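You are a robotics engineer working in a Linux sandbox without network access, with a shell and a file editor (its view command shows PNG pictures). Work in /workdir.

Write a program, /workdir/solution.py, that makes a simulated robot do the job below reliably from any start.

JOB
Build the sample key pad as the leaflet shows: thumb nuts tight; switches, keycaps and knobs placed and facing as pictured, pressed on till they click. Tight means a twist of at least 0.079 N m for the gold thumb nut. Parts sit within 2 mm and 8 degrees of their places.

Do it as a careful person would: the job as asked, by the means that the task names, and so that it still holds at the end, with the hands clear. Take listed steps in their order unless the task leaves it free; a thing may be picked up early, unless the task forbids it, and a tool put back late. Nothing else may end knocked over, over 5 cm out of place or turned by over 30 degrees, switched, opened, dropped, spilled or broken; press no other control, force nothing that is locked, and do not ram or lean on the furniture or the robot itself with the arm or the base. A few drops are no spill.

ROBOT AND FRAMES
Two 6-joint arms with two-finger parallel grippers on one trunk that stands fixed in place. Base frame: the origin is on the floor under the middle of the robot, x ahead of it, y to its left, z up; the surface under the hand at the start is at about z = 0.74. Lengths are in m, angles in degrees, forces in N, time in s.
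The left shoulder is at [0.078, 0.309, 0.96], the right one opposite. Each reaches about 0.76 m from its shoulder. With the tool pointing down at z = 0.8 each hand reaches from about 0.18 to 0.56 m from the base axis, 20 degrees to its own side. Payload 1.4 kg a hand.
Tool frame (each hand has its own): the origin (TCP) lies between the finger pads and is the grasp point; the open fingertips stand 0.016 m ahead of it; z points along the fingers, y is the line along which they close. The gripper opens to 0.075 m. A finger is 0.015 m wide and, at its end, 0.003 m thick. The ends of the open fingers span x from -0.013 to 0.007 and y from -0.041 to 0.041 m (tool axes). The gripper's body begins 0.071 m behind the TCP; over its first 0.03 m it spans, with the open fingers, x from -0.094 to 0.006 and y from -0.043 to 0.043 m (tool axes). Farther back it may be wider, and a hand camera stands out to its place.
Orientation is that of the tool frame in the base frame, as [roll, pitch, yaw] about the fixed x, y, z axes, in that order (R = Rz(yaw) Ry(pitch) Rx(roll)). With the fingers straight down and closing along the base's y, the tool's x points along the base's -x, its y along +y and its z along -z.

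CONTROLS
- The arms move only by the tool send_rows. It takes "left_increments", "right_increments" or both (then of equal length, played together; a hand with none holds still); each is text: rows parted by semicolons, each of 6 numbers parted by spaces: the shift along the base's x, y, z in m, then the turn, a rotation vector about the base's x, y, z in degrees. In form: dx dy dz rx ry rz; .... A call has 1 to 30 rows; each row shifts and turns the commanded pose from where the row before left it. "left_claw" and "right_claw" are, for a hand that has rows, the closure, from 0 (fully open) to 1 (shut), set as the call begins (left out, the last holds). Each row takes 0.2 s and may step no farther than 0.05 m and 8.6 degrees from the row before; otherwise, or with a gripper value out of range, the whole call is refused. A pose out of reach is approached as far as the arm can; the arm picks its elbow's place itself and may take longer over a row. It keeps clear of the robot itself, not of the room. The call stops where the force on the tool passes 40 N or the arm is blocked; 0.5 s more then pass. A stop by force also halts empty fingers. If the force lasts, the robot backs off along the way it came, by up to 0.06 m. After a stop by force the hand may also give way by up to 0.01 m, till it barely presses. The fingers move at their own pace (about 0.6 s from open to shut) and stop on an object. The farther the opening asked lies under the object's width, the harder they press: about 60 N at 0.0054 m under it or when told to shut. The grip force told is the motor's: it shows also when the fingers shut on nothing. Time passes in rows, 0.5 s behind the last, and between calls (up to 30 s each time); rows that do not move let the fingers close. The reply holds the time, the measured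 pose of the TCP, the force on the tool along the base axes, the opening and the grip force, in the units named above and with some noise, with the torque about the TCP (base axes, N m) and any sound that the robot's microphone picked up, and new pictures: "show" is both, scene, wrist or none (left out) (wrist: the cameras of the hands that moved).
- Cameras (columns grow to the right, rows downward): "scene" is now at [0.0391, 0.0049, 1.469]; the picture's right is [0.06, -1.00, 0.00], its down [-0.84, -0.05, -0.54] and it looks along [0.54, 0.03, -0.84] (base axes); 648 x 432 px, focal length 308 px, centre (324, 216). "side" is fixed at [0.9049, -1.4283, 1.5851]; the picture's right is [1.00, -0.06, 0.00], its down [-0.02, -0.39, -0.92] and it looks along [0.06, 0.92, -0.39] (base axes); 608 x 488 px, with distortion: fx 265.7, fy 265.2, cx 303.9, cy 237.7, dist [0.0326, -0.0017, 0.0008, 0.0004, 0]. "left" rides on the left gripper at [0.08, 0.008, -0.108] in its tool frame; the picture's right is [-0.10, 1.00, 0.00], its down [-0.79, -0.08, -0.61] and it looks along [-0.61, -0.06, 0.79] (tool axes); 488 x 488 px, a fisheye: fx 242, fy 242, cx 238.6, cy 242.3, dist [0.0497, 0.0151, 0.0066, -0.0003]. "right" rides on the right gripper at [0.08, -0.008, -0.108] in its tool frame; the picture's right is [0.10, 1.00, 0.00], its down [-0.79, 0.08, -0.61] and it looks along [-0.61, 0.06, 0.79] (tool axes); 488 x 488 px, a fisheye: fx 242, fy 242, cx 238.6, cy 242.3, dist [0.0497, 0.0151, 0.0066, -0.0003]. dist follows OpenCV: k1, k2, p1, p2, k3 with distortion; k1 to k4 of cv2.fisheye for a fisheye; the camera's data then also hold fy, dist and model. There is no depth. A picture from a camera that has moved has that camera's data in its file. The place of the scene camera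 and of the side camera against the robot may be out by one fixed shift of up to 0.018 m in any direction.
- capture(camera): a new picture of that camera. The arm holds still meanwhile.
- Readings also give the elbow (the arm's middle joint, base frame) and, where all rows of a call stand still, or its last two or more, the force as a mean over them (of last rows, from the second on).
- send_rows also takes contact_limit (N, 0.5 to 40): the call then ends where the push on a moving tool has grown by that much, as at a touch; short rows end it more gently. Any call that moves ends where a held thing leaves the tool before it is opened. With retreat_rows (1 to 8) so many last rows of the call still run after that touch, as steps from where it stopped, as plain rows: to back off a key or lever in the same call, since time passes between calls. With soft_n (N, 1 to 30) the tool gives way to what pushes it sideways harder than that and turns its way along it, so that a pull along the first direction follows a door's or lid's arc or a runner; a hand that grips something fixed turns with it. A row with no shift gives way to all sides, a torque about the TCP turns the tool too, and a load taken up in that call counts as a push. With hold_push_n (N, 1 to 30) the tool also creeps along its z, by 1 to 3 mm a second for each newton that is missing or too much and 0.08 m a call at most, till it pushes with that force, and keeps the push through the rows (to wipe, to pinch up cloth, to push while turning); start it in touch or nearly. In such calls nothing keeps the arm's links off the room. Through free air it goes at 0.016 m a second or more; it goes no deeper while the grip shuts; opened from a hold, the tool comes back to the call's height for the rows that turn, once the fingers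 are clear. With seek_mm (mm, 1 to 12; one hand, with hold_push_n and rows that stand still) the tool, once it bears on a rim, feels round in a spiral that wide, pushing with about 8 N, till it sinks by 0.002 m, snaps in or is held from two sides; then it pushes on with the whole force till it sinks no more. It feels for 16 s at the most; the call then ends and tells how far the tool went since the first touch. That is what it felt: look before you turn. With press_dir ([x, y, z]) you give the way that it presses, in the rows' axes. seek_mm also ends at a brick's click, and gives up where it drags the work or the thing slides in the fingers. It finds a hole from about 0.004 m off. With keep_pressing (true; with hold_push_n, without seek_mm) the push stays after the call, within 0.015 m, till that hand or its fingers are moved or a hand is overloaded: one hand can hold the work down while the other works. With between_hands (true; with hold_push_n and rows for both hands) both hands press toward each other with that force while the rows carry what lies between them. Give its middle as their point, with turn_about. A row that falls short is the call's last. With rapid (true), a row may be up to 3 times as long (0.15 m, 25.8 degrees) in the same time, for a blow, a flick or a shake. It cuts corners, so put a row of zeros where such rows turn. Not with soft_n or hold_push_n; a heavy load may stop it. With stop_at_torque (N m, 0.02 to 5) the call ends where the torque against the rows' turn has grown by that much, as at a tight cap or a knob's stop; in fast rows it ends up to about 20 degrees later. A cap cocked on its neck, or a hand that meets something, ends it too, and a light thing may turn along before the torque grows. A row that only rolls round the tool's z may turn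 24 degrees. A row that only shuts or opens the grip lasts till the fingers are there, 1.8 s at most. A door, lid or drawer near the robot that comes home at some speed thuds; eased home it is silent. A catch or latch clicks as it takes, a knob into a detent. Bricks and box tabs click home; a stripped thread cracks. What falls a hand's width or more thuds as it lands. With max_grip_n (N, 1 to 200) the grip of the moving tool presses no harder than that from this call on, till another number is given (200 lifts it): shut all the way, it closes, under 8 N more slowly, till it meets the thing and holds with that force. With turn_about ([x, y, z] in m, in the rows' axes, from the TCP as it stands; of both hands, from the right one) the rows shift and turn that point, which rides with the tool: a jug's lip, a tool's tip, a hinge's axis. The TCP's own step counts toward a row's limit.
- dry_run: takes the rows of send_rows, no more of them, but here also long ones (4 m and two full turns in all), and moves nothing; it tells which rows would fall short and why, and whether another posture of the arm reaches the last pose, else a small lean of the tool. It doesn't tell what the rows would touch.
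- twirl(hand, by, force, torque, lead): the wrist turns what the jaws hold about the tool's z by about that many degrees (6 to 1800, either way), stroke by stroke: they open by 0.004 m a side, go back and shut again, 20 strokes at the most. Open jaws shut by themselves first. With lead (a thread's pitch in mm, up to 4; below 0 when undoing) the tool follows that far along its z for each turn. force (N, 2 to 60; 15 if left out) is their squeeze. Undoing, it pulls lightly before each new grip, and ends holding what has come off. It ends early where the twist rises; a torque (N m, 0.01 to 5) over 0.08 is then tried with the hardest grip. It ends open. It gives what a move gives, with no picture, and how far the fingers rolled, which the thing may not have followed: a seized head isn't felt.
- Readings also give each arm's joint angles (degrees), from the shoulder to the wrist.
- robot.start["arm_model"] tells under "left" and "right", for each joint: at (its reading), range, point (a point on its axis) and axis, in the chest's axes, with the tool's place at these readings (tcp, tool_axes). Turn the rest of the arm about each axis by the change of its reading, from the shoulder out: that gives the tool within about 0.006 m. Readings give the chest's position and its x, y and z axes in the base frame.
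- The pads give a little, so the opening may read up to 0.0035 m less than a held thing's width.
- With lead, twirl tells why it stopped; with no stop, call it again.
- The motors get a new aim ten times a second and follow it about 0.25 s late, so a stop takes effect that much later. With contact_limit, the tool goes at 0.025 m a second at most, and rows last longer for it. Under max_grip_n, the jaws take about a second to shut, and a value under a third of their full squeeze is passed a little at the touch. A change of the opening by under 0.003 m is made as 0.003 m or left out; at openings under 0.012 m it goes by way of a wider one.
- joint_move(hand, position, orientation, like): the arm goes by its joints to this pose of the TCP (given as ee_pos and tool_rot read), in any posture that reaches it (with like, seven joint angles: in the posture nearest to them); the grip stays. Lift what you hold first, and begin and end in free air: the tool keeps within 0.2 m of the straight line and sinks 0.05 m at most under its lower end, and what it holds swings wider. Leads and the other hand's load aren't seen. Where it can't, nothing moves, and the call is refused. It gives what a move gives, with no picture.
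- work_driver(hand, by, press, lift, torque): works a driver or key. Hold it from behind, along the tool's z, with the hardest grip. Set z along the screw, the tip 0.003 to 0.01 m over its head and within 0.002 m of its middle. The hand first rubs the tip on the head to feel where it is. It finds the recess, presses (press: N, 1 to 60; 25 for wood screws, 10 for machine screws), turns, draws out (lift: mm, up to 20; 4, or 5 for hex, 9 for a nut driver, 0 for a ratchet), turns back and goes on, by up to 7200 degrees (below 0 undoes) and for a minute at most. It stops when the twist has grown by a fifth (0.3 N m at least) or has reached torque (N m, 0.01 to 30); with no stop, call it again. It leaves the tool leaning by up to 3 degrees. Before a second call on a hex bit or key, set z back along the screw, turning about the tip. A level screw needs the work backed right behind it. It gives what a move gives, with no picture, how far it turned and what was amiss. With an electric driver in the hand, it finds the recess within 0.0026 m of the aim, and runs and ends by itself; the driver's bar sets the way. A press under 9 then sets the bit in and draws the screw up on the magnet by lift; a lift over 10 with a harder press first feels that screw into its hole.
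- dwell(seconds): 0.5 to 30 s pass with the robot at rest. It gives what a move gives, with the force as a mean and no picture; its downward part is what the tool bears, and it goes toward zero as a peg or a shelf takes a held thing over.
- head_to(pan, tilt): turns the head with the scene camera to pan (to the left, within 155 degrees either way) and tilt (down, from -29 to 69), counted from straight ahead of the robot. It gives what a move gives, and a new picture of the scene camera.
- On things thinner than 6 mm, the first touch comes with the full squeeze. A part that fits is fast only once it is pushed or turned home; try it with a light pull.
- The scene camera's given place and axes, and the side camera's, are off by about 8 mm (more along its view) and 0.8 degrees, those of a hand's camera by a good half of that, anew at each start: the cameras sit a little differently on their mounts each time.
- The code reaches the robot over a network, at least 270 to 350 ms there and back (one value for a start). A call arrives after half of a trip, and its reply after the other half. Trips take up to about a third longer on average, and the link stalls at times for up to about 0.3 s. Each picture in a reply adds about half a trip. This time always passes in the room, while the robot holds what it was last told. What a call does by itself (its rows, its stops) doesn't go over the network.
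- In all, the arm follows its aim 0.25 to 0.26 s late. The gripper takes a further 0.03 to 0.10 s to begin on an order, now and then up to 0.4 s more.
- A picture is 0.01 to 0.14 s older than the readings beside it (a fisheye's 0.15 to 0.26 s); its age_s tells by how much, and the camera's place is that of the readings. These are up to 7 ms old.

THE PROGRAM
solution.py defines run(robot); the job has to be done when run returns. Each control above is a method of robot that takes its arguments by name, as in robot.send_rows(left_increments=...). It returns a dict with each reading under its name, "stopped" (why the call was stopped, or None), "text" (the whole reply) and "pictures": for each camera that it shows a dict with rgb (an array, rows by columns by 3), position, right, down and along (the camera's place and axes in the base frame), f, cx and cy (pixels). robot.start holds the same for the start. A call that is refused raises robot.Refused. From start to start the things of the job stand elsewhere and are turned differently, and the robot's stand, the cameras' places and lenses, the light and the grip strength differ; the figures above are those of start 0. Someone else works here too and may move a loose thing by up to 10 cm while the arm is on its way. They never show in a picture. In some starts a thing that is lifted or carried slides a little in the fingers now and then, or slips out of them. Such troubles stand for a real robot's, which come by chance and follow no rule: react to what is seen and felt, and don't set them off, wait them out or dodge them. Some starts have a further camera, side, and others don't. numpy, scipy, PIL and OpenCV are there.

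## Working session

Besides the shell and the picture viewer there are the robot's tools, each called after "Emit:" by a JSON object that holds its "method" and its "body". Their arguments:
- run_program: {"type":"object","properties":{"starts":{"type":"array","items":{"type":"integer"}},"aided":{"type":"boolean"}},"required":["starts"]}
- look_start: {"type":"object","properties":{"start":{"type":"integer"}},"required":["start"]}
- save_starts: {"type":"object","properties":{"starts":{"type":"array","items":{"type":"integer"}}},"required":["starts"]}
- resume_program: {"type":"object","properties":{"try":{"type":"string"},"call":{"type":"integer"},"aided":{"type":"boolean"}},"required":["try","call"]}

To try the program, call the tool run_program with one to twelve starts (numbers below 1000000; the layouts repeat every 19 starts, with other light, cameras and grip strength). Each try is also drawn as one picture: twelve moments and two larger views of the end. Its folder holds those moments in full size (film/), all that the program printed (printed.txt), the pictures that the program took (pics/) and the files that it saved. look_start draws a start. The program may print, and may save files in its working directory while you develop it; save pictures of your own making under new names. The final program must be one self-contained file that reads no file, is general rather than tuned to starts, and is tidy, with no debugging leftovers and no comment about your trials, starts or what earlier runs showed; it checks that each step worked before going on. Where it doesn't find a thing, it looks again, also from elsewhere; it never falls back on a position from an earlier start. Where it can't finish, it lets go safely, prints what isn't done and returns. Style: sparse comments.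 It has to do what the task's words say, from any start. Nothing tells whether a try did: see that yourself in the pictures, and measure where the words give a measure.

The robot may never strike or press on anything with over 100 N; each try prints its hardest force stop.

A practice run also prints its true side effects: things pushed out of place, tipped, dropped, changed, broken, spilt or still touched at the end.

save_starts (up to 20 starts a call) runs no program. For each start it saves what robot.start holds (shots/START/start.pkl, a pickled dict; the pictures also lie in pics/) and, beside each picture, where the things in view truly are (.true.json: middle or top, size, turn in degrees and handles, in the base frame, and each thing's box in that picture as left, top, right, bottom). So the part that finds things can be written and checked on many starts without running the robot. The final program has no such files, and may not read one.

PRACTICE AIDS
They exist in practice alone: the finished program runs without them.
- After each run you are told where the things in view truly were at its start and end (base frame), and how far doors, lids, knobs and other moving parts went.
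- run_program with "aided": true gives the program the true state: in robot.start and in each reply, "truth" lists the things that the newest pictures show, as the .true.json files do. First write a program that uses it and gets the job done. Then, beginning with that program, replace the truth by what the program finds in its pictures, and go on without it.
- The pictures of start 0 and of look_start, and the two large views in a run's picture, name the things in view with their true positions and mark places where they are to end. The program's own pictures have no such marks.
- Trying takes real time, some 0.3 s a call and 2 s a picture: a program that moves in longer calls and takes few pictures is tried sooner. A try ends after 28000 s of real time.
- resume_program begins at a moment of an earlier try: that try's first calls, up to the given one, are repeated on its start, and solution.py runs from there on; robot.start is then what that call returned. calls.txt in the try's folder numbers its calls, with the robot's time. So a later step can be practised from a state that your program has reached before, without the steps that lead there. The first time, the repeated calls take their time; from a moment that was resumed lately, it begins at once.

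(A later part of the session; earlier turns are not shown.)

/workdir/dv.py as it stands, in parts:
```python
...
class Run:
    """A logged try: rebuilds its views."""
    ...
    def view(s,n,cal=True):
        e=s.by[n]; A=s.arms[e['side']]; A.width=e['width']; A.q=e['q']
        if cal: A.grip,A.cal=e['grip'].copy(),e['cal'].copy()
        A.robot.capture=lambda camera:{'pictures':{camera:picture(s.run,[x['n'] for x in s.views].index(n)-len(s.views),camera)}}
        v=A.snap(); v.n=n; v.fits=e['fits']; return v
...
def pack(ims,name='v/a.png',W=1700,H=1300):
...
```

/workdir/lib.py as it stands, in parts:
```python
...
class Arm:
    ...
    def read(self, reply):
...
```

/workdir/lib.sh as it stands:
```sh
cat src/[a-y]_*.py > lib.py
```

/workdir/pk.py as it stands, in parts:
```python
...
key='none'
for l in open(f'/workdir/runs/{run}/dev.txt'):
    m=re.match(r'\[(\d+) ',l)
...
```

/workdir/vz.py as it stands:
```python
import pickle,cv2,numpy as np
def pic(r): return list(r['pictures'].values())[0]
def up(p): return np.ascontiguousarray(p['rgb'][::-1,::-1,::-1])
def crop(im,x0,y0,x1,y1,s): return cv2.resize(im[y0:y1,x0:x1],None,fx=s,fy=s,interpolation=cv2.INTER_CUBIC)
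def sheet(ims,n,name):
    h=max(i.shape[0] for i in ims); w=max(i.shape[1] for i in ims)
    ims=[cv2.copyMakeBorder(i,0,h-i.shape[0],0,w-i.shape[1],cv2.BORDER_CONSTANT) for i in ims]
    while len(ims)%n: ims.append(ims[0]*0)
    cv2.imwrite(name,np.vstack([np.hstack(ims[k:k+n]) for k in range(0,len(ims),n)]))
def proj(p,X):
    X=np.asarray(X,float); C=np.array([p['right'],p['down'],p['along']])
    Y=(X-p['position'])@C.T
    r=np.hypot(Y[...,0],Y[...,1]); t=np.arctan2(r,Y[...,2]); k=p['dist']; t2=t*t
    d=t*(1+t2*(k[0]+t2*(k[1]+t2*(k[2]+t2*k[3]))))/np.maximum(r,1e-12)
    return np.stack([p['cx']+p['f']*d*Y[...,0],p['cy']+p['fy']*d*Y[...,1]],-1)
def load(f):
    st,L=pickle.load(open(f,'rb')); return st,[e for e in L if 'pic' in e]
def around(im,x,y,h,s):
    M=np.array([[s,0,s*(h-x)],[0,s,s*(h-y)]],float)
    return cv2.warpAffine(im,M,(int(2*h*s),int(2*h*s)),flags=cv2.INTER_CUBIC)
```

```bash
cd /workdir; cat src/d_arm.py; cat exp/fumble.py; cat exp/trace.py; cat mk.sh build.sh
```

```text
# ---------------------------------------------------------------- arms

JOINTS = [0, 1, 3, 4, 5, 6]
DOWN = np.diag([-1., 1., -1.])
TIP = np.array([2, 0, 16]) * MM
OPEN = 0.075
BODY = np.array([[-44, 0, -165], [76, 0, -117], [-94, 45, -70], [-94, -45, -70], [0, 70, -70], [0, -70, -70]]) * MM
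STAND_EDGE = np.array([.165, 0, .86])
CAL_SIGMA = np.r_[np.radians([1.5, 1.5, 2, 4, 2, 2.5]), np.radians([3, 3, 5]), [3 * MM] * 3, np.radians([.5] * 3)]
LAG = np.radians([.2, .6, .33, .15, .37, .33])
STIFFNESS = np.array([80., 80, 80, 10, 10, 10])


def facing(heading, pitch=0, roll=0):
    """Fingers down, the camera behind them as seen along the heading; pitch swings them forward."""
    return rz(heading) @ ry(-pitch) @ rx(roll) @ DOWN


class Stuck(Exception):
    """A step did not work out."""


class Arm:
    """Joint angles are as read; tool and camera poses are the true ones, by the calibration."""

    def __init__(self, robot, side):
        self.robot, self.side, self.sign = robot, side, 1 if side == 'left' else -1
        start = robot.start
        model, chest = start['arm_model'][side], np.array(start['chest position'])
        self.home, self.limits = np.radians(model['at'])[JOINTS], np.radians(model['range'])[JOINTS]
        self.pivots, self.axes = np.array(model['point'])[JOINTS] + chest, unit(np.array(model['axis'])[JOINTS])
        self.flange = pose(model['tcp'] + chest, Rotation.from_matrix(np.transpose(model['tool_axes'])).as_matrix())
        self.stopped, self.adrift, self.clicks = False, False, 0
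        self.read(start)
        self.mount = inv(self.chain(self.q)[0]) @ View(start['pictures'][side]).told
        self.grip = inv(self.mount)
        self.cal = np.zeros(15)
        self.held = self.hold = self.taken = None
        self.believe(self.q)

    def chain(self, q):
        R, t, pivots, axes = np.eye(3), np.zeros(3), np.zeros((6, 3)), np.zeros((6, 3))
        for j in range(6):
            pivots[j], axes[j] = R @ self.pivots[j] + t, R @ self.axes[j]
            R = R @ turn(self.axes[j] * (q[j] - self.home[j]))
            t = pivots[j] - R @ self.pivots[j]
        return pose(t, R) @ self.flange, pivots, axes

    def levers(self, q):
        """How gravity loads the shoulder, the elbow and the wrist."""
        T, pivots, axes = self.chain(q)
        return np.cross(axes[1:4], carry(T, [-.03, 0, -.1]) - pivots[1:4])[:, 2] + [.3, .2, 0]

    def bent(self, q, levers=None):
        return q + self.cal[:6] + np.r_[0, self.cal[6:9] * (self.levers(q) if levers is None else levers), 0, 0]

    def camera(self, q):
        return nudge(self.chain(self.bent(q))[0] @ self.mount, self.cal[9:])

    def tool(self, q=None):
        return self.camera(self.q if q is None else q) @ self.grip

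    def nominal(self, T, q):
        """Joint angles near q that put the uncalibrated tool at T, or None."""
        q = q.copy()
        for _ in range(25):
            now, pivots, axes = self.chain(q)
            error = np.r_[T[:3, 3] - now[:3, 3], rotvec(T[:3, :3] @ now[:3, :3].T)]
            if np.abs(error).max() < 1e-6:
                return q
            J = np.vstack([np.cross(axes, now[:3, 3] - pivots).T, axes.T])
            step = np.linalg.solve(J.T @ J + 1e-7 * np.eye(6), J.T @ error)
            q += step * min(1, .5 / np.abs(step).max())
            q[2] = max(q[2], np.radians(16))
        return None

    def solve(self, T, seed=None):
        """Joint angles that put the true tool at T, or None."""
        goal = T @ inv(nudge(self.mount, self.cal[9:]) @ self.grip)
        if seed is None:
            wrist = carry(goal, BODY[0]) - self.pivots[0]
            heading = np.arctan2(wrist[1], wrist[0])
            local = turn(-heading * UP) @ goal[:3, :3]
            roll = np.arctan2(local[1, 0], local[1, 1])
            seed = np.r_[-self.sign * heading, np.radians([40, 70, 55, 90]), self.sign * -roll]
        bent = self.nominal(goal, seed)
        if bent is None:
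            return None
        q = bent - self.cal[:6]
        for _ in range(2):
            q = q + bent - self.bent(q)
        return q

    def slack(self, q):
        """Degrees to the nearest joint limit or to the stretched elbow."""
        return np.degrees(min((q - self.limits[:, 0]).min(), (self.limits[:, 1] - q).min(), q[2] - np.radians(18)))

    def within(self, q):
        return np.clip(q, *(self.limits + [.005, -.005]).T)

    def may_reach(self, T):
        """Whether the hand at T is clear of the bench and the stand, and not plainly too far off or turned too far."""
        body = carry(T, BODY)
        wrist = body[0] - self.pivots[0]
        ahead, _, over = np.maximum(body - STAND_EDGE, 0).T
        at_stand = np.hypot(ahead / np.where(BODY[:, 0] > 0, .054, .03), over / .037) < 1
        return body[:, 2].min() > TABLE + .021 and not at_stand.any() and \
            np.hypot(*wrist[:2]) < .615 and unit(wrist[:2]) @ unit(T[1::-1, 1] * [1, -1]) > -.8

    def reaches(self, T, margin=5):
        """The joint angles for T if it is safely within reach."""
        q = self.solve(T) if self.may_reach(T) else None
        return q if q is not None and self.slack(q) > margin else None

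    def read(self, reply):
        self.reply, name = reply, self.side + '_'
        q = np.radians(reply[name + 'joint angles'])[JOINTS]
        T, pivots, axes = self.chain(q)
        R = Rotation.from_euler('xyz', reply[name + 'tool_rot'], degrees=True).as_matrix()
        J = np.vstack([np.cross(axes, T[:3, 3] - pivots).T * 15, axes.T, np.eye(6)])
        error = np.r_[(reply[name + 'ee_pos'] - T[:3, 3]) * 15, rotvec(R @ T[:3, :3].T), np.zeros(6)]
        self.q = q + np.linalg.lstsq(J, error, rcond=None)[0]
        self.width, self.force = reply[name + 'width'], np.array(reply[name + 'ft_force'])
        self.listen(reply)

    def listen(self, reply):
        """A push fit snaps as it goes home and pops as it comes off."""
        heard = ' '.join(line for line in reply.get('text', '').splitlines() if 'heard' in line)
        self.clicks += heard.count('snap') - heard.count('pop')

    def send(self, commands, claw=None, **options):
        """Play joint-space commands as rows."""
        commands, rows, pace = self.within(commands), [], 3 if options.get('rapid') else 1
        for q in commands:
            T = self.chain(q)[0]
            while True:
                step = np.r_[(T - self.aim)[:3, 3], np.degrees(rotvec(T[:3, :3] @ self.aim[:3, :3].T))]
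                n = int(max(np.linalg.norm(step[:3]) / .048, np.linalg.norm(step[3:]) / 8.4) / pace) + 1
                step = np.r_[(step[:3] / n).round(4), (step[3:] / n).round(2)]  # the robot keeps no more digits
                self.aim = pose(self.aim[:3, 3] + step[:3], turn(np.radians(step[3:])) @ self.aim[:3, :3])
                rows.append(' '.join('%.4f' % v for v in step))
                if n == 1:
                    break
        self.command = commands[-1].copy()
        if claw is not None:
            options[self.side + '_claw'] = float(np.clip(1 - claw / OPEN, 0, 1))
        for k in range(0, len(rows), 30):
            options[self.side + '_increments'] = ';'.join(rows[k:k + 30])
            self.read(self.robot.send_rows(**options))
            self.stopped = bool(self.reply['stopped']) or 'out of reach' in self.reply['text']
            if self.stopped:
                return self.resync()

    def believe(self, command):
        self.command, self.aim = command.copy(), self.chain(command)[0]

    def resync(self):
        """A stop leaves the commanded pose unknown: command the present one outright."""
        q = self.within(self.q)
        T = self.chain(q)[0]
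        angles = Rotation.from_matrix(T[:3, :3]).as_euler('xyz', degrees=True)
        try:
            self.read(self.robot.joint_move(hand=self.side, position=T[:3, 3].round(4).tolist(),
                                            orientation=angles.round(2).tolist(),
                                            like=np.degrees(np.insert(q, 2, 0)).round(1).tolist()))
            self.adrift = False
        except self.robot.Refused:
            self.adrift = True
        self.believe(q)

    def path(self, q, T, step):
        """Joint angles on a way from q to T that does not dip under the straight line; fast ones ease in and out."""
        goal = self.solve(T)
        if goal is None or self.slack(goal) < 0:
            raise Stuck('the %s arm cannot reach there' % self.side)
        now, far = self.tool(q), np.degrees(np.abs(goal - q).max())
        d = offset(now, T)
        fast = step > .01
        n = int((1 + .3 * fast) * max(np.linalg.norm(d[:3]) / step, far / 7)) + 1 + fast
        shares, way = np.arange(1, n) / n, []
        for s in (1 - np.cos(np.pi * shares)) / 2 if fast else shares:
            between = q + s * (goal - q)
            S = nudge(now, s * d) if far < 25 else self.tool(between)
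            S[2, 3] = max(S[2, 3], now[2, 3] + s * (T[2, 3] - now[2, 3]))
            better = self.solve(S, between)
            way.append(between if better is None or self.slack(better) < 0 else better)
        return way + [goal]

    def lead(self, way):
        """Commands that run ahead of the way by what friction holds each joint back."""
        commands, last, play = [], self.q, np.zeros(6)
        for q in way:
            play = np.clip(play + (q - last) / np.radians(.25), -1, 1)
            commands.append(q + play * LAG)
            if self.held and self.held.spec.weight:
                commands[-1] -= self.load(q, carry(self.tool(q), self.hold[:3, 3]), self.held.spec.weight)
            last = q
        return commands

    def go(self, *poses, step=.04, **options):
        way = [self.q]
        for T in poses:
            way += self.path(way[-1], T, step)
        commands = self.lead(way[1:])
        self.send(commands + commands[-1:], **options)
        if self.stopped:
            raise Stuck('the %s arm was stopped on its way' % self.side)
        if step > .01 and self.adrift:
            self.resync()
            self.send(self.lead(way[-1:]) * 2)
        if step > .01 and np.abs(self.q - way[-1]).max() > np.radians(1.5):
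            self.read(self.robot.dwell(seconds=.5))

    def load(self, q, point, force):
        """What to add to the command q for the soft joints to push down at the point with this force."""
        _, pivots, axes = self.chain(self.bent(q))
        return np.cross(axes, point - pivots)[:, 2] * -force / STIFFNESS

    def press(self, point, force):
        """Bear down from where the hand stands."""
        dq = self.load(self.q, point, force)
        goal = self.q + dq + LAG * [0, 1, 1, 0, 0, 0] * np.sign(dq)
        self.send([self.command + s * (goal - self.command) for s in (.25, .5, .75, 1, 1, 1)])

    def relax(self):
        """Take the push off gently, so that the hand does not spring back."""
        steps = 2 + int(np.abs(self.command - self.q)[:3].max() > np.radians(2)) * 4
        self.send([self.q + (1 - s) ** 2 * (self.command - self.q) for s in np.linspace(0, 1, steps + 1)[1:]])

    def spin(self, start, axis, first, last, push, step, wait=0, **options):
        """Turn the tool, which stood at start, about the upright through axis, pushing down."""
        way = [self.q]
        for angle in np.linspace(first, last, int(abs(last - first) / step) + 2)[1:]:
            q = self.solve(pose(axis, rz(angle)) @ pose(-axis) @ start, way[-1])
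            if q is None or self.slack(q) < 0:
                raise Stuck('the %s wrist cannot turn there' % self.side)
            way.append(q)
        commands = [c + self.load(c, axis, push) for c in self.lead(way[1:])]
        self.send([self.q] * wait + commands, **options)

    def bearing(self, point):
        return np.degrees(np.arctan2(*(point[:2] - self.pivots[0, :2])[::-1]))

    def viewpoint(self, point, swing, lean=0, height=.23):
        """A pose within reach that has the point in the clear part of the picture, or None."""
        bearing = self.bearing(point)
        for more in range(0, 50, 5):
            R = rz(bearing) @ ry(-lean - more) @ facing(swing * self.sign)
            sight = R @ unit([-.17, 0, 1])
            T = pose(point + sight * height / sight[2] - R @ self.mount[:3, 3], R)
            if self.reaches(T) is not None:
                return T
        return None

    def above(self, T, height):
        """T raised to the height, and drawn in toward the shoulder as far as need be."""
        S = lifted(T, max(0, height - T[2, 3]))
        inward = unit((self.pivots[0] - T[:3, 3]) * [1, 1, 0])
        for k in range(12):
            if self.reaches(pose(k * .01 * inward) @ S, 2) is not None:
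                return pose(k * .01 * inward) @ S
        return S

    def jaws(self, width, force=200):
        self.send([self.q] * 2, claw=width, max_grip_n=force)

    def dropped(self):
        return self.held is not None and self.width < (self.held.spec.width - 4.5) * MM

    def snap(self):
        reply = self.robot.capture(camera=self.side)
        self.listen(reply)
        view = View(reply['pictures'][self.side])
        view.arm, view.q = self, self.q
        view.hand = moved(hand_shape(self.width).solids, self.grip)
        return view

    def steady_snap(self):
        """A picture taken once the hand has stopped swaying and nothing in sight moves."""
        view = self.snap()
        for _ in range(5):
            last, view = view, self.snap()
            a, b = (cv2.GaussianBlur(v.rgb.mean(2, np.float32), (0, 0), 1.2) for v in (last, view))
            if np.percentile(np.abs(a / a.mean() - b / b.mean()), 99.8) < .3:
                break
        return view

    def find_fingers(self, views):
        """Where the open fingers are in the camera's frame."""
        shape, sigma = hand_shape(self.width, edges=True), spread(4, .05)
        tips = Shape().add(shape)
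        keep = shape.points[:, 2] > 13 * MM
        for name in ('points', 'along', 'face1', 'face2', 'smooth'):
            setattr(tips, name, np.repeat(getattr(shape, name)[keep], 2, 0))
        tips.solids = []
        shape.add(tips)
        fits = sorted((v.locate(shape, inv(self.mount), sigma, [], 6) for v in views), key=lambda f: -f.quality)
        good = [offset(inv(self.mount), f.T) for f in fits if f.quality > fits[0].quality - .1]
        self.grip = nudge(inv(self.mount), np.median(good, 0))
        for view in views:
            view.hand = moved(hand_shape(self.width).solids, self.grip)


DROPS = {}
T0 = time.time()
_say = say
_read = Arm.read


def capped(self, reply):
    if time.time() - T0 > 1750 or REC.t > 1300:
        say('TIME CAP')
        raise KeyboardInterrupt
    _read(self, reply)


Arm.read = capped


def rng_of(job):
    if not DROPS:
        rng = DROPS['rng'] = np.random.default_rng(int(abs(job.base.T).sum() * 1e7) % 99991)
        DROPS.update(board=int(rng.random() < .5), plate=2)
    return DROPS['rng']


def let_fall(job, arm, P):
    thing = arm.held
    job.travel(arm, P)
    arm.jaws(thing.opening + .01)
    arm.go(lifted(arm.tool(), .02), step=.008)
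    arm.jaws(0)
    arm.snap()
    say('DROPPED', thing.name, true_of(thing), true_of(job.base))
    raise Stuck('fumbled')


def fumble(job, arm, seat):
    rng, thing = rng_of(job), arm.held
    if not DROPS[thing.kind]:
        return
    DROPS[thing.kind] -= 1
    for _ in range(200):
        d = [rng.uniform(-.12, .12), rng.choice([-1, 1]) * rng.uniform(.02, .05), .05]
        P = job.base.T @ pose(d, rz(rng.uniform(-45, 45))) @ inv(arm.hold)
        if arm.reaches(P, 8) is not None and arm.reaches(lifted(P, .025)) is not None:
            let_fall(job, arm, P)


trace(Job, 'thread', before=fumble)


def main(robot):
    job = Job(robot)
    job.steps, rest = job.steps[:3], job.steps[3:]
    LAST[0] = None
    Job.recover = _recover
    try:
        job.build()
        say('CASE long', 'FAILED' if job.steps else 'OK', true_of(job.base), true_of(job.board), true_of(job.plate))
        print('long', 'FAILED' if job.steps else 'OK')
        rng = rng_of(job)
        for near in (True, False):
            kind, colour, x = rest[rng.integers(len(rest))]
            thing = next(t for t in job.small if (t.kind, t.colour) == (kind, colour))
            goal = job.goal_finder(thing, pose([x * MM, 0, MATES[kind].home * MM]))
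            done = 0
            for attempt in range(5):
                try:
                    job.recover()
                    arm, _ = job.fetch(thing, goal)
                    if done:
                        done = 2
                        job.recover()
                        break
                    for _ in range(400):
                        p = np.array([rng.uniform(.2, .24) if near else rng.uniform(.6, .67), rng.uniform(-.25, .25), TABLE + .04])
                        P = pose(p, facing(rng.uniform(-90, 90), -30 if near else 50))
                        if arm.reaches(P, 8) is not None and arm.reaches(lifted(P, .025)) is not None:
                            done = 1
                            let_fall(job, arm, P)
                except Stuck:
                    if job.vain_searches > 1:
                        break
            say('CASE small', thing.name, 'OK' if done == 2 else 'FAILED')
            print('small', 'OK' if done == 2 else 'FAILED')
    except KeyboardInterrupt:
        pass


def mmdeg(d):
    return np.r_[d[:3] / MM, np.degrees(d[3:])].round(1)


def trace(cls, name, after=None, before=None):
    old = getattr(cls, name)

    def new(self, *a, **k):
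        b = before(self, *a, **k) if before else None
        r = old(self, *a, **k)
        if after:
            after(self, r, b, *a, **k)
        return r
    setattr(cls, name, new)


def desc(arm, P):
    h = yaw_of(P @ pose(R=rz(90))) - 90
    return '%s at %s swing %d tilt %d' % (arm.side, (P[:3, 3] / MM).round(), wrap(h - arm.bearing(P[:3, 3])), np.degrees(np.arccos(np.clip(-P[2, 2], -1, 1))))


def true_of(thing):
    key = {'base': 'pad base', 'board': 'pad board', 'plate': 'switch plate'}.get(thing.kind) or thing.colour
    ts = [t for t in REC.truth or [] if key in t['name'] and (thing.long or thing.kind.replace('cap', 'keycap') in t['name'])]
    return [(t['centre'], t['yaw'], t['tilt']) for t in ts]


trace(Job, 'step', before=lambda s, *a: say('=== STEP', *a))
trace(Job, 'get_bearings', lambda s, r, b, arm: say('bearings', arm.side, np.degrees(arm.cal[:6]), 'missing', [t.name for t in s.long + s.small if t.T is None and t.seat is None],
                                                    'sightings', len(s.calibration.sightings)))
trace(Job, 'site', lambda s, r, b: say('site', r[0][:2, 3], yaw_of(r[0]), [t.name for t in r[1]]))
trace(Job, 'plan', lambda s, r, b, t, g: say('plan NONE', t.name, t.place, 'tilt %d' % tilt_of(t.T)) if r is None else say('plan', t.name, 'tilt %d' % tilt_of(t.T), desc(r[0], t.T @ r[1]), 'clash %d' % s.clash_meter(t)(t.T @ r[1]), 'direct' if r[2] is None else 'via ' + desc(r[0], r[2] @ r[1])))
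trace(Job, 'confirm', lambda s, r, b, arm, t: say('  confirm', t.name, r, 'pics', REC.n - b[1], 'q %.2f' % VIEWS[-1]['fits'][-1][3], 'moved', mmdeg(offset(b[0], t.T))), lambda s, arm, t: (t.T, REC.n))
trace(Job, 'grip', before=lambda s, arm, t, G: say('  grip miss', ((carry(t.T @ G, TIP) - carry(arm.tool(), TIP)) / MM).round(1), 'q %.2f' % VIEWS[-1]['fits'][-1][3], 'floor %.1f' % ((carry(t.T, t.corners)[:, 2].min() - TABLE) / MM), 'tip %.1f' % ((fingertip(arm.tool(), t.opening) - TABLE) / MM)),
      after=lambda s, r, b, arm, t, G: say('  grip', r, 'w %.1f' % (arm.width / MM), *(['off', mmdeg(offset(np.eye(4), arm.hold @ t.squared(G)))] if r else [])))
trace(Job, 'see_held', lambda s, r, b, v: say('    held q', ['%.2f' % f[3] for f in v.fits[-2:]], mmdeg(offset(b, v.arm.hold))), lambda s, v: v.arm.hold)
trace(Job, 'see_pad', lambda s, r, b, v, *a: say('    pad', r and ('q %.2f' % r.quality, mmdeg(offset(s.base.T, v.eye @ r.T)))))
trace(Job, 'sight', lambda s, r, b, arm, seat, *h: say('  sight', 'T' if h else '', 'vis %.1f' % s.landing(arm, s.base.T @ seat)[1], 'layer', mmdeg(offset(s.base.T @ seat, r))[[0, 1, 5]], 'part', mmdeg(offset(r, arm.tool() @ arm.hold))))
trace(Job, 'peck', lambda s, r, b, arm, T, shift, rim, *a, **k: say('  peck aim', shift.round(1), 'landed', r[0].round(1), 'over rim %.1f' % (r[1] - rim), 'Fz %.1f' % arm.force[2]))
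trace(Arm, 'press', lambda s, r, b, p, f: say('  press', f, 'Fz %.1f' % s.force[2], 'moved', ((s.tool() - b)[:3, 3] / MM).round(1)), lambda s, *a: s.tool())
trace(Arm, 'spin', lambda s, r, b, st, ax, a0, a1, *a, **k: a1 < a0 and say('  spin %d %d' % (a0, a1), 'lag %.1f' % np.degrees(s.command[5] - s.q[5]), 'Tz', s.reply[s.side + '_ft_torque'][2], 'w %.1f' % (s.width / MM), 'at', ((s.tool() - st)[:3, 3] / MM).round(1)))
trace(Job, 'put', lambda s, r, b, arm, T: say('  put', b.name, mmdeg(offset(T, b.T))), lambda s, arm, T: arm.held)
trace(Job, 'search', lambda s, r, b, t, *a: say('  found', t.name, t.place, 'tilt %d' % tilt_of(t.T), true_of(t)), lambda s, t, *a: say('  SEARCH', t.name))
trace(Job, 'misfit', lambda s, r, b, arm, t, seat: say('  sits', t.name, r is None, 'q %.2f' % VIEWS[-1]['fits'][-1][3], mmdeg(offset(*VIEWS[-1]['fits'][-1][1:3])), true_of(t), true_of(s.base)))
trace(Job, 'push', before=lambda s, *a: say('  PUSH'))
Job.report = lambda s, e: isinstance(e, Stuck) or say('  ERROR', traceback.format_exc())
trace(Job, 'census', lambda s, r, b, *a: say('  census', [(t.name, t.place) for t in s.small if t.T is not b[t]]), lambda s, *a: {t: t.T for t in s.small})
CUR = {}
trace(Job, 'pick', before=lambda s, arm, t, G, how: (CUR.update(G=G), how.__name__ == 'pinch' and say('  PINCH', desc(arm, t.T @ G), 'clash %d' % s.clash_meter(t)(t.T @ G))))
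_pinch = Job.pinch
def pinch(s, arm, t, G):
    r = _pinch(s, arm, t, G); say('  pinched', r, 'w %.1f' % (arm.width / MM)); return r
Job.pinch = pinch
trace(Job, 'see', lambda s, r, b, v, t, sig: sig[0] < .0035 and say('    try q %.2f' % r.quality, 'arm', ((carry(t.T @ CUR['G'], TIP) - carry(v.arm.tool(), TIP)) / MM).round(1), 'fit', ((v.eye @ r.T - t.T)[:3, 3] / MM).round(1)))
_init = Stuck.__init__
Stuck.__init__ = lambda s, m: (_init(s, m), say('  STUCK', m))[0]
_recover = Job.recover
LAST = [None]


def recover(self):
    if len(self.steps) != LAST[0]:
        LAST[0] = len(self.steps)
        checkpoint(self, '%02d' % (15 - len(self.steps)))
        if 15 - len(self.steps) >= UNTIL:
            raise KeyboardInterrupt
    _recover(self)


Job.recover = recover


def main(robot):
    job = restore(RESUME) if RESUME else Job(robot)
    try:
        job.build()
        if job.steps:
            print('Stopped:', job.steps[0])
            say('STOPPED', job.steps[0])
        if REC.truth and job.base.T is not None and not any(a.held for a in job.arms):
            job.look(job.arms[1], job.base.place, 0, 10, .2)
            say('FINAL', [(t['name'], t['centre'], t['yaw'], t['tilt']) for t in REC.truth])
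        job.finish()
        say('END')
    except KeyboardInterrupt:
        pass


def run(robot):
    dev_run(robot, main)
#!/bin/sh
# mk.sh UNTIL [run/ck_NN] [extra.py]: dev build that stops before step UNTIL (0..16; 99 = all)
sh lib.sh
{ cat lib.py dev.py exp/trace.py; echo "UNTIL = $1"; if [ -n "$2" ]; then echo "RESUME = '/workdir/runs/$2.pkl'"; else echo "RESUME = None"; fi; [ -n "$3" ] && cat "$3"; } > solution.py
python3 -m py_compile solution.py
#!/bin/sh
# build.sh [experiment.py]: with an experiment -> dev build, without -> the final file
sh lib.sh
if [ -n "$1" ]; then cat lib.py dev.py "$1" > solution.py; else cat lib.py src/z_run.py > solution.py; fi
python3 -m py_compile solution.py
```

```bash
cd /workdir; cat dv.py w1.py; cat dev.py | head -120; grep -n "DROPPED\|SEARCH\|found\|STUCK\|CASE" runs/072_start274/dev.txt | cut -c1-220 | head -30
```

```text
from lib import *
from vz import sheet,load,pickle,around,up
np.set_printoptions(precision=2,suppress=True,linewidth=170)
def draw(v,sh,T,bl=(),s=4,pad=12,more=(),box=None):
    i=v.visible(sh,T,list(bl)); uv=v.project(carry(T,sh.points[i]))
    if not len(uv): uv=v.project(carry(T,sh.points))
    lo=np.floor(uv.min(0)-pad); hi=uv.max(0)+pad
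    if box is not None: lo,hi=np.array(box[:2],float),np.array(box[2:],float)
    M=np.array([[s,0,-s*lo[0]],[0,s,-s*lo[1]]],float)
    im=cv2.warpAffine((255*(v.rgb[:,:,::-1]*v.gain/255).clip(0,1)**.8).astype(np.uint8),M,tuple(((hi-lo)*s).astype(int)),flags=cv2.INTER_CUBIC)
    for pts,col in [(uv,(0,255,255))]+[(v.project(carry(T2,s2.points[v.visible(s2,T2,list(b2))])),(255,0,255)) for s2,T2,b2 in more]:
        for u in ((pts-lo)*s).round().astype(int): cv2.rectangle(im,tuple(u),tuple(u+(s>3)),col,-1)
    return np.ascontiguousarray(im[::-1,::-1])
class Fake:
    def __init__(s,st): s.start=st
def mkview(arm,e):
    arm.read(e['r']); arm.robot.capture=lambda camera:{'pictures':{camera:e['pic']}}
    return arm.snap()
import json,os
def picture(run,k,side):
    fs=sorted({int(f.split('_')[0]) for f in os.listdir(f'runs/{run}/pics')}); fs=[f for f in fs if f>0]; n=fs[k]
    p=json.load(open(f'runs/{run}/pics/{n:03d}_{side}.json')); p['rgb']=cv2.imread(f'runs/{run}/pics/{n:03d}_{side}.png')[:,:,::-1].copy(); return p
class Run:
    """A logged try: rebuilds its views."""
    def __init__(s,run):
        s.run=run; s.start,s.log,s.views=pickle.load(open(f'runs/{run}/log.pkl','rb'))
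        if 'arm_model' not in s.start or len(s.start['pictures'])<3:
            import glob
            for f in sorted(glob.glob('runs/*_'+run.split('_')[1]+'/log.pkl'))[::-1]:
                st=pickle.load(open(f,'rb'))[0]
                if 'arm_model' in st and len(st['pictures'])>=3: s.start=st; break
        s.arms={k:Arm(Fake(s.start),k) for k in ('left','right')}; s.by={e['n']:e for e in s.views}
    def view(s,n,cal=True):
        e=s.by[n]; A=s.arms[e['side']]; A.width=e['width']; A.q=e['q']
        if cal: A.grip,A.cal=e['grip'].copy(),e['cal'].copy()
        A.robot.capture=lambda camera:{'pictures':{camera:picture(s.run,[x['n'] for x in s.views].index(n)-len(s.views),camera)}}
        v=A.snap(); v.n=n; v.fits=e['fits']; return v
    def show(s,n,scale=3,box=None,names=None,pad=25):
        v=s.view(n); F=[f for f in v.fits if names is None or f[0] in names]
        if not F: return draw(v,SHAPES['nut'],pose([0,0,9]),s=scale if box else 1,box=box or (0,0,488,400))
        if box is None:
            uv=np.vstack([v.project(carry(f[2],SHAPES[f[0]].points)) for f in F]); box=np.r_[uv.min(0)-pad,uv.max(0)+pad].clip(0,488)
        im=draw(v,SHAPES[F[0][0]],F[0][2],v.hand,s=scale,box=box,more=[(SHAPES[f[0]],f[2],v.hand) for f in F[1:]])
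        cv2.putText(im,f"{n} "+' '.join('%s %.2f'%(f[0],f[3]) for f in F),(3,14),0,.45,(255,255,255),1); return im
if 'pad' not in SHAPES: SHAPES['pad']=Shape().add(SHAPES['base']).add(SHAPES['board'], pose([0, 0, RAILS * MM])).add(SHAPES['plate'], pose([0, 0, (RAILS + BOARD_THICK) * MM]))
def pack(ims,name='v/a.png',W=1700,H=1300):
    out=np.zeros((H,W,3),np.uint8); x=y=h=0; w=0
    for im in ims:
        im=im[:H,:W]
        if x+im.shape[1]>W: x=0;y+=h;h=0
        if y+im.shape[0]>H: break
        out[y:y+im.shape[0],x:x+im.shape[1]]=im; x+=im.shape[1]; h=max(h,im.shape[0]); w=max(w,x)
    cv2.imwrite(name,out[:y+h,:w])
import sys,os,cv2,numpy as np,json
run,a,b=sys.argv[1],int(sys.argv[2]),int(sys.argv[3]); step=int(sys.argv[4]) if len(sys.argv)>4 else 1
fs=sorted([f for f in os.listdir(f'runs/{run}/pics') if f.endswith('.png') and ('left' in f or 'right' in f)],key=lambda f:int(f.split('_')[0]))
fs=[f for f in fs if a<=int(f.split('_')[0])<=b][::step]
print(len(fs))
ims=[]
for f in fs[:42]:
    im=cv2.imread(f'runs/{run}/pics/{f}')[60:400,74:414][::-1,::-1]; im=cv2.resize(im,(240,240),interpolation=cv2.INTER_AREA)
    j=json.load(open(f'runs/{run}/pics/{f[:-4]}.json'))
    cv2.putText(im,f[:-4]+' %.2f %.2f %.2f'%tuple(j['position']),(2,12),0,.42,(0,255,255),1); ims.append(im)
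while len(ims)%7: ims.append(ims[0]*0)
cv2.imwrite('v/a.png',np.vstack([np.hstack(ims[i:i+7]) for i in range(0,len(ims),7)]))


# ================================================================ DEV ONLY
import pickle, resource, os, time, traceback
np.set_printoptions(precision=2, suppress=True, linewidth=170)


class Rec:
    def __init__(self, robot):
        self.robot, self.start, self.Refused, self.n, self.log, self.truth = robot, robot.start, robot.Refused, 0, [], robot.start.get('truth')
        self.t = 0

    def __getattr__(self, name):
        if name.startswith('__'):

        def call(**kw):
            self.n += 1
            r = getattr(self.robot, name)(**kw)
            self.t = r.get('time_s', self.t)
            if r.get('truth'):
                self.truth = r['truth']
            self.log.append((self.n, name, kw, {k: v for k, v in r.items() if k != 'pictures'}))
            extra = [l for l in r.get('text', '').split('\n') if l and not l.startswith(('stops so far', 'left_', 'right_', 'time_s', 'chest', 'head pan', 'left joints', 'right joints'))]
            if extra and name != 'capture':
                say('   >>', name, ' | '.join(extra)[:300])
            return r
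        return call


REC = None
VIEWS = []


def say(*a):
    with open('dev.txt', 'a') as f:
        print('[%d %.0fs]' % (REC.n, REC.t), *a, file=f)


_snap = Arm.snap


def snap(self):
    v = _snap(self)
    v.n, v.fits = REC.n, []
    VIEWS.append(dict(n=REC.n, side=self.side, q=v.q, width=self.width, grip=self.grip.copy(), cal=self.cal.copy(), fits=v.fits))
    return v


Arm.snap = snap
_locate = View.locate


def locate(self, shape, T, sigma, blockers, *a, **k):
    f = _locate(self, shape, T, sigma, blockers, *a, **k)
    name = next((n for n, s in SHAPES.items() if s is shape), 'pad' if len(shape.solids) > 9 else None)
    if name and hasattr(self, 'fits'):
        self.fits.append((name, T, f.T, f.quality, f.count))
    return f


View.locate = locate


_send = Arm.send
SENT = []


def send(self, commands, *a, **k):
    text = _send(self, commands, *a, **k)
    r = self.reply
    SENT.append((REC.n, self.side, self.command.copy(), self.q.copy(), np.r_[r[self.side + '_ft_force'], r[self.side + '_ft_torque']]))
    return text


Arm.send = send


class Pk(pickle.Pickler):
    def persistent_id(self, o):
        if o is REC:
            return 'robot'
        for n, s in SHAPES.items():
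            if o is s:
                return 'shape:' + n
        if isinstance(o, type) and globals().get(o.__name__) is o:
            return 'class:' + o.__name__


class Un(pickle.Unpickler):
    def persistent_load(self, k):
        return REC if k == 'robot' else SHAPES[k[6:]] if k.startswith('shape:') else globals()[k[6:]]


def checkpoint(job, name):
    with open('ck_%s.pkl' % name, 'wb') as f:
        Pk(f).dump((REC.n, job))
    say('checkpoint', name)


def restore(path):
    REC.n, job = Un(open(path, 'rb')).load()
    job.__dict__.setdefault('home', job.base.T)
    for k, v in dict(flaws=[], buttons={}, snapped=0, misjudged=0).items():
        job.__dict__.setdefault(k, v)
    job.misjudged = 0
    for a in job.arms:
        a.__dict__.setdefault('clicks', 0)
    for t in job.long + job.small:
        for k, v in Thing(t.kind, t.colour).__dict__.items():
            if k not in t.__dict__ or k == 'spec':
                setattr(t, k, v)
    return job


def dev_run(robot, main):
    global REC
    REC = Rec(robot)
    t0 = time.time()
    try:
60:[159 316s] DROPPED plate [([0.352, -0.033, 0.764], 46.0, 8)] [([0.33, -0.001, 0.755], 90.0, 0)]
61:[159 316s]   STUCK fumbled
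62:[159 316s]   SEARCH plate
63:[314 585s]   STUCK cannot find the plate
65:[314 585s]   SEARCH plate
66:[456 829s]   STUCK cannot find the plate
68:[456 829s]   SEARCH plate
69:[599 1072s]   STUCK cannot find the plate
71:[599 1072s]   SEARCH plate
```

```bash
cd /workdir; cat src/c_view.py; sed -n 1,180p src/b_shapes.py | grep -n "def \|^[A-Z_]* *[,=]" 
```

```text
# ---------------------------------------------------------------- pictures

GAMMA = 1.5


def spread(shift, tilt, yaw=None, height=None):
    """Standard deviations of a pose: mm, and degrees."""
    return np.r_[np.array([shift, shift, shift if height is None else height]) * MM,
                 np.radians([tilt, tilt, tilt if yaw is None else yaw])]


class Fit:
    def __init__(self, T, info=np.zeros((6, 6)), quality=0., count=0):
        self.T, self.info, self.quality, self.count = T, info, quality, count


@lru_cache(2)
def softened(view):
    """The picture for finding edges in: its light evened out and its faint colours strengthened."""
    rgb = view.rgb * np.float32(view.gain / 130)
    rgb += 1.2 * cv2.GaussianBlur(rgb - rgb.mean(2, keepdims=True), (0, 0), .6)
    return cv2.GaussianBlur(rgb.clip(0) ** GAMMA, (0, 0), .6)


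@lru_cache(2)
def slopes(view, blur):
    g = cv2.GaussianBlur(view.rgb * np.float32(view.gain), (0, 0), blur) * (blur / 8)
    return cv2.Sobel(g, cv2.CV_32F, 1, 0), cv2.Sobel(g, cv2.CV_32F, 0, 1)


@lru_cache(2)
def smoothed(view):
    return cv2.GaussianBlur(np.float32(view.rgb), (0, 0), .6) + 4


def haze(rgb):
    """The variance of the blur (square pixels), by how much more blur flattens the strongest edges."""
    fine, coarse = (np.hypot(*np.gradient(cv2.GaussianBlur(rgb.mean(2, np.float32), (0, 0), blur)))[100:420, 100:390]
                    for blur in (.85, 2.1))
    strong = coarse > np.percentile(coarse, 98.5)
    gain = max(np.percentile(fine[strong] / coarse[strong], 80), 1.2) ** 2
    return (2.1 ** 2 - .85 ** 2 * gain) / (gain - 1)


def unclipped(rgb):
    """The picture, and where it is burnt out. An overexposed one is dimmed, the bench's colour carried on into the rest."""
    near, cut = rgb[20:260, 60:430].reshape(-1, 3), rgb >= 250
    bench = near[(near.argmax(1) == 1) & (near[:, 1] > 190) & (near[:, 1] < 250)]
    if (near[:, 1] >= 250).mean() < .12 or len(bench) < 300:
        return np.ascontiguousarray(rgb), np.zeros(rgb.shape[:2], np.uint8)
    hue = np.median(bench / bench[:, 1:2], 0)
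    level = np.where(cut, 255 / hue.min(), rgb / hue).min(2, keepdims=True)
    return (np.maximum(rgb, cut * level * hue) * hue.min() ** 2).astype(np.uint8), np.uint8(cut.sum(2) > 1)


class View:
    """A picture of a hand camera. Poses here are in the camera's frame."""

    def __init__(self, picture):
        rgb, self.burnt = unclipped(picture['rgb'])
        sharpen = np.clip(1.3 * (haze(rgb) - .5), 0, 1.3)
        self.rgb = cv2.addWeighted(rgb, 1 + sharpen, cv2.GaussianBlur(rgb, (0, 0), 1), -sharpen, 0)
        self.f = np.array([picture['f'], picture.get('fy', picture['f'])])
        self.centre = np.array([picture['cx'], picture['cy']])
        self.dist = np.asarray(picture.get('dist', np.zeros(4)))
        axes = np.array([picture[k] for k in ('right', 'down', 'along')]).T
        self.told = pose(picture['position'], Rotation.from_matrix(axes).as_matrix())
        self.size = np.array(self.rgb.shape[1::-1])
        self.gain = 130 / max(np.median(self.rgb[20:200, 120:370, 1]), 30)

    @property
    def eye(self):
        return self.arm.camera(self.q)

    def stretch(self, t):
        k, t2 = self.dist, t * t
        return t * (1 + t2 * (k[0] + t2 * (k[1] + t2 * (k[2] + t2 * k[3]))))

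    def project(self, X):
        r = np.maximum(np.hypot(X[..., 0], X[..., 1]), 1e-12)
        return self.centre + self.f * X[..., :2] * (self.stretch(np.arctan2(r, X[..., 2])) / r)[..., None]

    def rays(self, uv):
        p = (np.asarray(uv, float) - self.centre) / self.f
        angles = np.linspace(0, 1.4, 500)
        t = np.interp(np.linalg.norm(p, axis=-1), self.stretch(angles), angles)[..., None]
        return np.concatenate([unit(p) * np.sin(t), np.cos(t)], -1)

    def inside(self, uv, margin=4):
        return ((uv > margin) & (uv < self.size - 1 - margin)).all(-1) & \
            (np.linalg.norm((uv - self.centre) / self.f, axis=-1) < 1.12)

    def sample(self, image, uv, how=cv2.INTER_LINEAR):
        uv = uv.astype(np.float32)
        return cv2.remap(image, uv[..., 0], uv[..., 1], how, borderMode=cv2.BORDER_REPLICATE)

    def visible(self, shape, T, blockers):
        eye = unit(inv(T)[:3, 3] - shape.points)
        a, b = (eye * shape.face1).sum(1), (eye * shape.face2).sum(1)
        i = np.flatnonzero(np.where(shape.smooth, a * b < 0, np.maximum(a, b) > .08))
        i = i[self.inside(self.project(carry(T, shape.points[i])))]
        i = i[~hidden(blockers, carry(T, shape.points[i]), .7 * MM)]
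        return i[~hidden(moved(shape.solids, T), carry(T, shape.points[i]), -.1 * MM)]

    def outline(self, shape, T, i):
        """Pixels, edge normals and the pixels' derivatives by the pose."""
        P = shape.points[i]
        moves = [shape.along[i]] + [np.broadcast_to(e, P.shape) for e in np.eye(3)] + \
            [np.cross(e, P) for e in np.eye(3)]
        uv = self.project(carry(T, P))
        d = (self.project(carry(T, P + 1e-5 * np.array(moves))) - uv) / 1e-5
        return uv, unit(d[0])[:, ::-1] * [-1, 1], d[1:].transpose(1, 2, 0)

    def nearest_edges(self, uv, normal, reach):
        steps = np.arange(-reach - 1, reach + 1.01, .5)
        line = uv[:, None] + steps[:, None] * normal[:, None]
        side = (normal[:, ::-1] * [-1, 1])[:, None]
        profile = sum(self.sample(softened(self), line + k * side, cv2.INTER_CUBIC) for k in (-1, 0, 1)) / 3
        slope = np.linalg.norm(profile[:, 2:] - profile[:, :-2], axis=2)
        strength = slope[:, 1:-1] * 130 / GAMMA / (profile[:, 2:-2].max(2).clip(0) + .1) ** (1 - 1 / GAMMA)
        peak = (slope[:, 1:-1] >= slope[:, :-2]) & (slope[:, 1:-1] > slope[:, 2:])
        score = peak * np.minimum(strength, 25) * np.exp(-.5 * (steps[2:-2] / (.6 * reach)) ** 2)
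        row, j = np.arange(len(uv)), score.argmax(1)
        a, b, c = (slope[row, j + k] for k in range(3))
        weight = peak[row, j] * np.clip((strength[row, j] - 3) / 10, 0, 1)
        return steps[j + 2] + (.25 * (a - c) / np.minimum(a - 2 * b + c, -1e-9)).clip(-.3, .3), weight

    def refine(self, shape, T, prior, sigma, blockers, reaches=(3, 2, 1.5, 1.5)):
        stiff = np.diag(1 / sigma ** 2)
        for k, reach in enumerate(reaches):
            if k % 2 == 0:
                i = self.visible(shape, T, blockers)
            if len(i) < 12:
                return Fit(T)
            uv, normal, J = self.outline(shape, T, i)
            J = np.einsum('na,nak->nk', normal, J)
            gap, sure = self.nearest_edges(uv, normal, reach)
            d, off = np.zeros(6), offset(prior, T)
            for _ in range(4):
                w = sure / (1 + ((gap - J @ d) / (.3 * reach)) ** 2) ** 2 / .4 ** 2
                info = (J.T * w) @ J
                d = np.linalg.solve(info + stiff, (J.T * w) @ gap - stiff @ off)
            T = nudge(T, d)
        hits = sure * np.exp(-.5 * ((gap - J @ d) / .5) ** 2)
        return Fit(T, info, float(hits.mean()), len(i))

    def guesses(self, shape, T, sigma, blockers, keep):
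        """The poses about T whose edges best fall on the picture's."""
        i = self.visible(shape, T, blockers)
        if len(i) < 12:
            return []
        rng = np.random.default_rng(0)
        uv, normal, J = self.outline(shape, T, rng.permutation(i)[:120])
        normal = normal.astype(np.float32)
        J = (J * sigma).astype(np.float32)
        swing = np.sqrt((J ** 2).sum(1).mean(0))
        best = np.zeros((1, 6))
        for blur, jitter in ((2., np.ones(6) * 1.2), (2., 2.5 / swing), (1., 1.2 / swing), (1., .7 / swing)):
            jitter = np.minimum(jitter, 1.2 if len(best) == 1 else .6)
            count = 1200 if len(best) == 1 else 20
            d = np.vstack([best, np.repeat(best, count, 0) + rng.normal(size=(len(best) * count, 6)) * jitter])
            at = uv + (J.reshape(-1, 6) @ d.T.astype(np.float32)).T.reshape(len(d), -1, 2)
            gx, gy = (self.sample(g, at, cv2.INTER_NEAREST) for g in slopes(self, blur))
            across = gx * normal[:, :1] + gy * normal[:, 1:]
            score = np.sqrt(np.einsum('abc,abc->ab', across, across)).clip(0, 12).mean(1)
            best = d[np.argsort(-score + .03 * (d ** 2).sum(1))[:30]]
        apart = []
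        for d in best:
            if all(np.linalg.norm((d - e) * swing) > 1.5 for e in apart):
                apart.append(d)
        return [nudge(T, d * sigma) for d in apart[:keep]]

    def locate(self, shape, T, sigma, blockers, keep=3):
        """The best fit of the shape near T, which is known to within sigma."""
        starts = [T] + self.guesses(shape, T, sigma, blockers, keep)
        fits = [self.refine(shape, S, T, sigma, blockers) for S in starts]
        return max(fits, key=lambda f: f.quality - .004 * ((offset(T, f.T) / sigma) ** 2).sum())
5:def square(a, b=None, x=0, y=0):
10:def circle(d, x=0, y=0, n=24):
15:def rounded(a, b, r):
24:    def __init__(self, step=2):
29:    def edge(self, a, b, face1, face2, smooth=False):
37:    def loft(self, *rings, smooth=False, edges=True, solid=True, soft=()):
53:    def prism(self, z0, z1, outline, **kw):
56:    def mark(self, z, outline, face=UP):
62:    def add(self, other, T=np.eye(4)):
71:    def corners(self):
75:def moved(solids, T):
80:def hidden(solids, X, grow=0.):
93:def depths(solids, X, grow):
104:STUDS, SHAFTS, MARKS = (-85, 85), (28, 56), -16.5
105:KEYS = tuple(-58 + 19.05 * k for k in range(4))
106:DECK, RAILS, STUD_TOP = 12, 16, 30
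107:BOARD_THICK, PLATE_THICK, SHAFT_TOP = 1.6, 5, 19.6
108:PLATE_TOP = RAILS + BOARD_THICK + PLATE_THICK
111:def base_shape():
120:def board_shape():
132:def plate_shape():
148:def switch_shape():
154:def cap_shape():
158:def nut_shape():
162:def knob_shape():
167:def hand_shape(width, edges=False):
171:        def ring(z, far, near, thick):
179:SHAPES = dict(base=base_shape(), board=board_shape(), plate=plate_shape(), switch=switch_shape(),
```

```bash
cd /workdir; export OMP_NUM_THREADS=1 OPENBLAS_NUM_THREADS=1; sh lib.sh; cat > x1.py <<'EOF'
import re,sys
from dv import *
ims=[]
for s in range(264,276):
    run='072_start%d'%s
    L=open(f'runs/{run}/dev.txt').read().splitlines()
    R=None
    for l in L:
        if 'DROPPED plate' in l or 'DROPPED board' in l:
            n=int(l[1:].split()[0])
            R=R or Run(run)
            ns=[e['n'] for e in R.views if e['n']>n][1]
            nxt=next((x for x in L[L.index(l):] if 'found' in x or 'cannot find' in x),'')
            print(s,l[:150],'|',nxt[:90])
            try:
                v=R.view(ns)
            except Exception as e:
                print('err',e); continue
            im=cv2.resize((255*(v.rgb[:,:,::-1]*v.gain/255).clip(0,1)**.8).astype(np.uint8)[20:340,84:404][::-1,::-1].copy(),(280,280))
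            cv2.putText(im,'%d %d'%(s,ns),(3,14),0,.5,(0,255,255),1); ims.append(im)
pack(ims,W=1680,H=1400)
EOF
python3 x1.py
```

```text
264 [121 258s] DROPPED board [([0.347, 0.123, 0.762], -76.0, 17)] [([0.378, 0.052, 0.755], -90.0, 0)] | [124 262s]   found board [0.34 0.12 0.76] tilt 14 [([0.347, 0.123, 0.762], -76.0, 17)]
264 [173 348s] DROPPED plate [([0.422, 0.157, 0.749], -87.0, 16)] [([0.378, 0.052, 0.755], -90.0, 0)] | [176 352s]   found plate [0.41 0.16 0.75] tilt 16 [([0.422, 0.157, 0.749], -87.0, 16)]
264 [196 387s] DROPPED plate [([0.431, -0.01, 0.742], -91.0, 0)] [([0.378, 0.052, 0.755], -90.0, 0)] | [242 475s]   found plate [ 0.42 -0.01  0.74] tilt 1 [([0.431, -0.01, 0.742], -91.0, 0)]
265 [150 314s] DROPPED plate [([0.347, 0.047, 0.762], -110.0, 12)] [([0.323, -0.003, 0.755], -75.0, 0)] | [205 414s]   found plate [0.35 0.04 0.76] tilt 12 [([0.347, 0.047, 0.762], -110.0, 12)]
265 [218 445s] DROPPED plate [([0.385, 0.003, 0.749], -87.0, 16)] [([0.323, -0.003, 0.755], -75.0, 0)] | [327 640s]   found plate [ 0.39 -0.    0.75] tilt 17 [([0.385, 0.003, 0.749], -87.0, 16)]
266 [135 268s] DROPPED plate [([0.334, -0.12, 0.749], -125.0, 16)] [([0.301, -0.003, 0.755], -90.0, 0)] | [140 280s]   found plate [ 0.34 -0.11  0.75] tilt 16 [([0.334, -0.12, 0.749], -125.0, 16)]
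266 [160 312s] DROPPED plate [([0.354, -0.007, 0.742], -93.0, 0)] [([0.301, -0.003, 0.755], -90.0, 0)] | [165 325s]   found plate [ 0.36 -0.    0.74] tilt 0 [([0.354, -0.007, 0.742], -93.0, 0)]
267 [124 244s] DROPPED board [([0.277, 0.073, 0.756], -96.0, 18)] [([0.323, 0.001, 0.755], -90.0, 0)] | [127 247s]   found board [0.27 0.08 0.75] tilt 16 [([0.277, 0.073, 0.756], -96.0, 18)]
267 [162 318s] DROPPED plate [([0.293, 0.003, 0.761], -114.0, 14)] [([0.323, 0.001, 0.755], -90.0, 0)] | [214 404s]   found plate [0.29 0.   0.76] tilt 14 [([0.293, 0.003, 0.761], -114.0, 14)]
267 [227 435s] DROPPED plate [([0.375, -0.058, 0.742], -88.0, 0)] [([0.323, 0.001, 0.755], -90.0, 0)] | [237 454s]   found plate [ 0.37 -0.05  0.74] tilt 0 [([0.375, -0.058, 0.742], -88.0, 0)]
268 [131 257s] DROPPED board [([0.302, -0.002, 0.765], -46.0, 11)] [([0.326, 0.008, 0.755], -85.0, 0)] | [135 268s]   found board [0.3  0.   0.76] tilt 10 [([0.302, -0.002, 0.765], -46.0, 11)]
268 [168 327s] DROPPED plate [([0.361, 0.004, 0.753], -85.0, 29)] [([0.326, 0.008, 0.755], -85.0, 0)] | [241 450s]   found plate [0.35 0.01 0.75] tilt 29 [([0.361, 0.004, 0.753], -85.0, 29)]
268 [279 517s] DROPPED plate [([0.345, 0.068, 0.764], -105.0, 15)] [([0.326, 0.008, 0.755], -85.0, 0)] | [310 569s]   found plate [0.34 0.07 0.77] tilt 15 [([0.345, 0.068, 0.764], -105.0, 15)]
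269 [136 270s] DROPPED plate [([0.276, 0.066, 0.75], -92.0, 11)] [([0.343, -0.019, 0.755], -80.0, 0)] | [139 273s]   found plate [0.26 0.07 0.75] tilt 10 [([0.276, 0.066, 0.75], -92.0, 11)]
269 [209 397s] DROPPED plate [([0.285, -0.044, 0.756], -56.0, 9)] [([0.343, -0.019, 0.755], -80.0, 0)] | [356 650s]   STUCK cannot find the plate
270 [145 290s] DROPPED plate [([0.35, 0.001, 0.763], -123.0, 12)] [([0.318, -0.014, 0.755], -90.0, 0)] | [197 374s]   found plate [0.35 0.01 0.76] tilt 12 [([0.35, 0.001, 0.763], -123.0, 12)]
270 [209 402s] DROPPED plate [([0.276, 0.073, 0.751], -92.0, 23)] [([0.318, -0.014, 0.755], -90.0, 0)] | [212 405s]   found plate [0.28 0.08 0.75] tilt 21 [([0.276, 0.073, 0.751], -92.0, 23)]
271 [144 294s] DROPPED board [([0.38, 0.011, 0.766], 107.0, 10)] [([0.345, -0.004, 0.755], 90.0, 0)] | [147 297s]   found board [0.37 0.02 0.76] tilt 10 [([0.38, 0.011, 0.766], 107.0, 10)]
271 [181 372s] DROPPED plate [([0.307, -0.049, 0.762], 50.0, 12)] [([0.345, -0.004, 0.755], 90.0, 0)] | [280 552s]   found plate [ 0.3  -0.04  0.76] tilt 11 [([0.307, -0.049, 0.762], 50.0, 12)]
271 [294 583s] DROPPED plate [([0.39, -0.013, 0.762], 138.0, 12)] [([0.345, -0.004, 0.755], 90.0, 0)] | [332 648s]   found plate [ 0.79 -0.18  0.68] tilt 58 [([0.39, -0.013, 0.762], 138.0, 12)]
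272 [132 264s] DROPPED plate [([0.278, -0.008, 0.752], -89.0, 25)] [([0.319, 0.0, 0.755], -89.0, 0)] | [136 276s]   found plate [ 0.27 -0.01  0.75] tilt 23 [([0.278, -0.008, 0.752], -89.0, 25)]
273 [142 289s] DROPPED plate [([0.297, -0.001, 0.762], -126.0, 12)] [([0.323, -0.019, 0.755], -90.0, 0)] | [273 513s]   found plate [ 0.81 -0.11  0.7 ] tilt 42 [([0.297, -0.001, 0.762], -126.0, 12)
273 [484 866s] DROPPED plate [([0.263, -0.049, 0.742], -80.0, 0)] [([0.323, -0.019, 0.755], -90.0, 0)] | [646 1128s]   STUCK cannot find the plate
274 [159 316s] DROPPED plate [([0.352, -0.033, 0.764], 46.0, 8)] [([0.33, -0.001, 0.755], 90.0, 0)] | [314 585s]   STUCK cannot find the plate
275 [158 325s] DROPPED plate [([0.372, -0.01, 0.765], -46.0, 12)] [([0.341, -0.03, 0.755], -90.0, 0)] | [316 593s]   STUCK cannot find the plate
```

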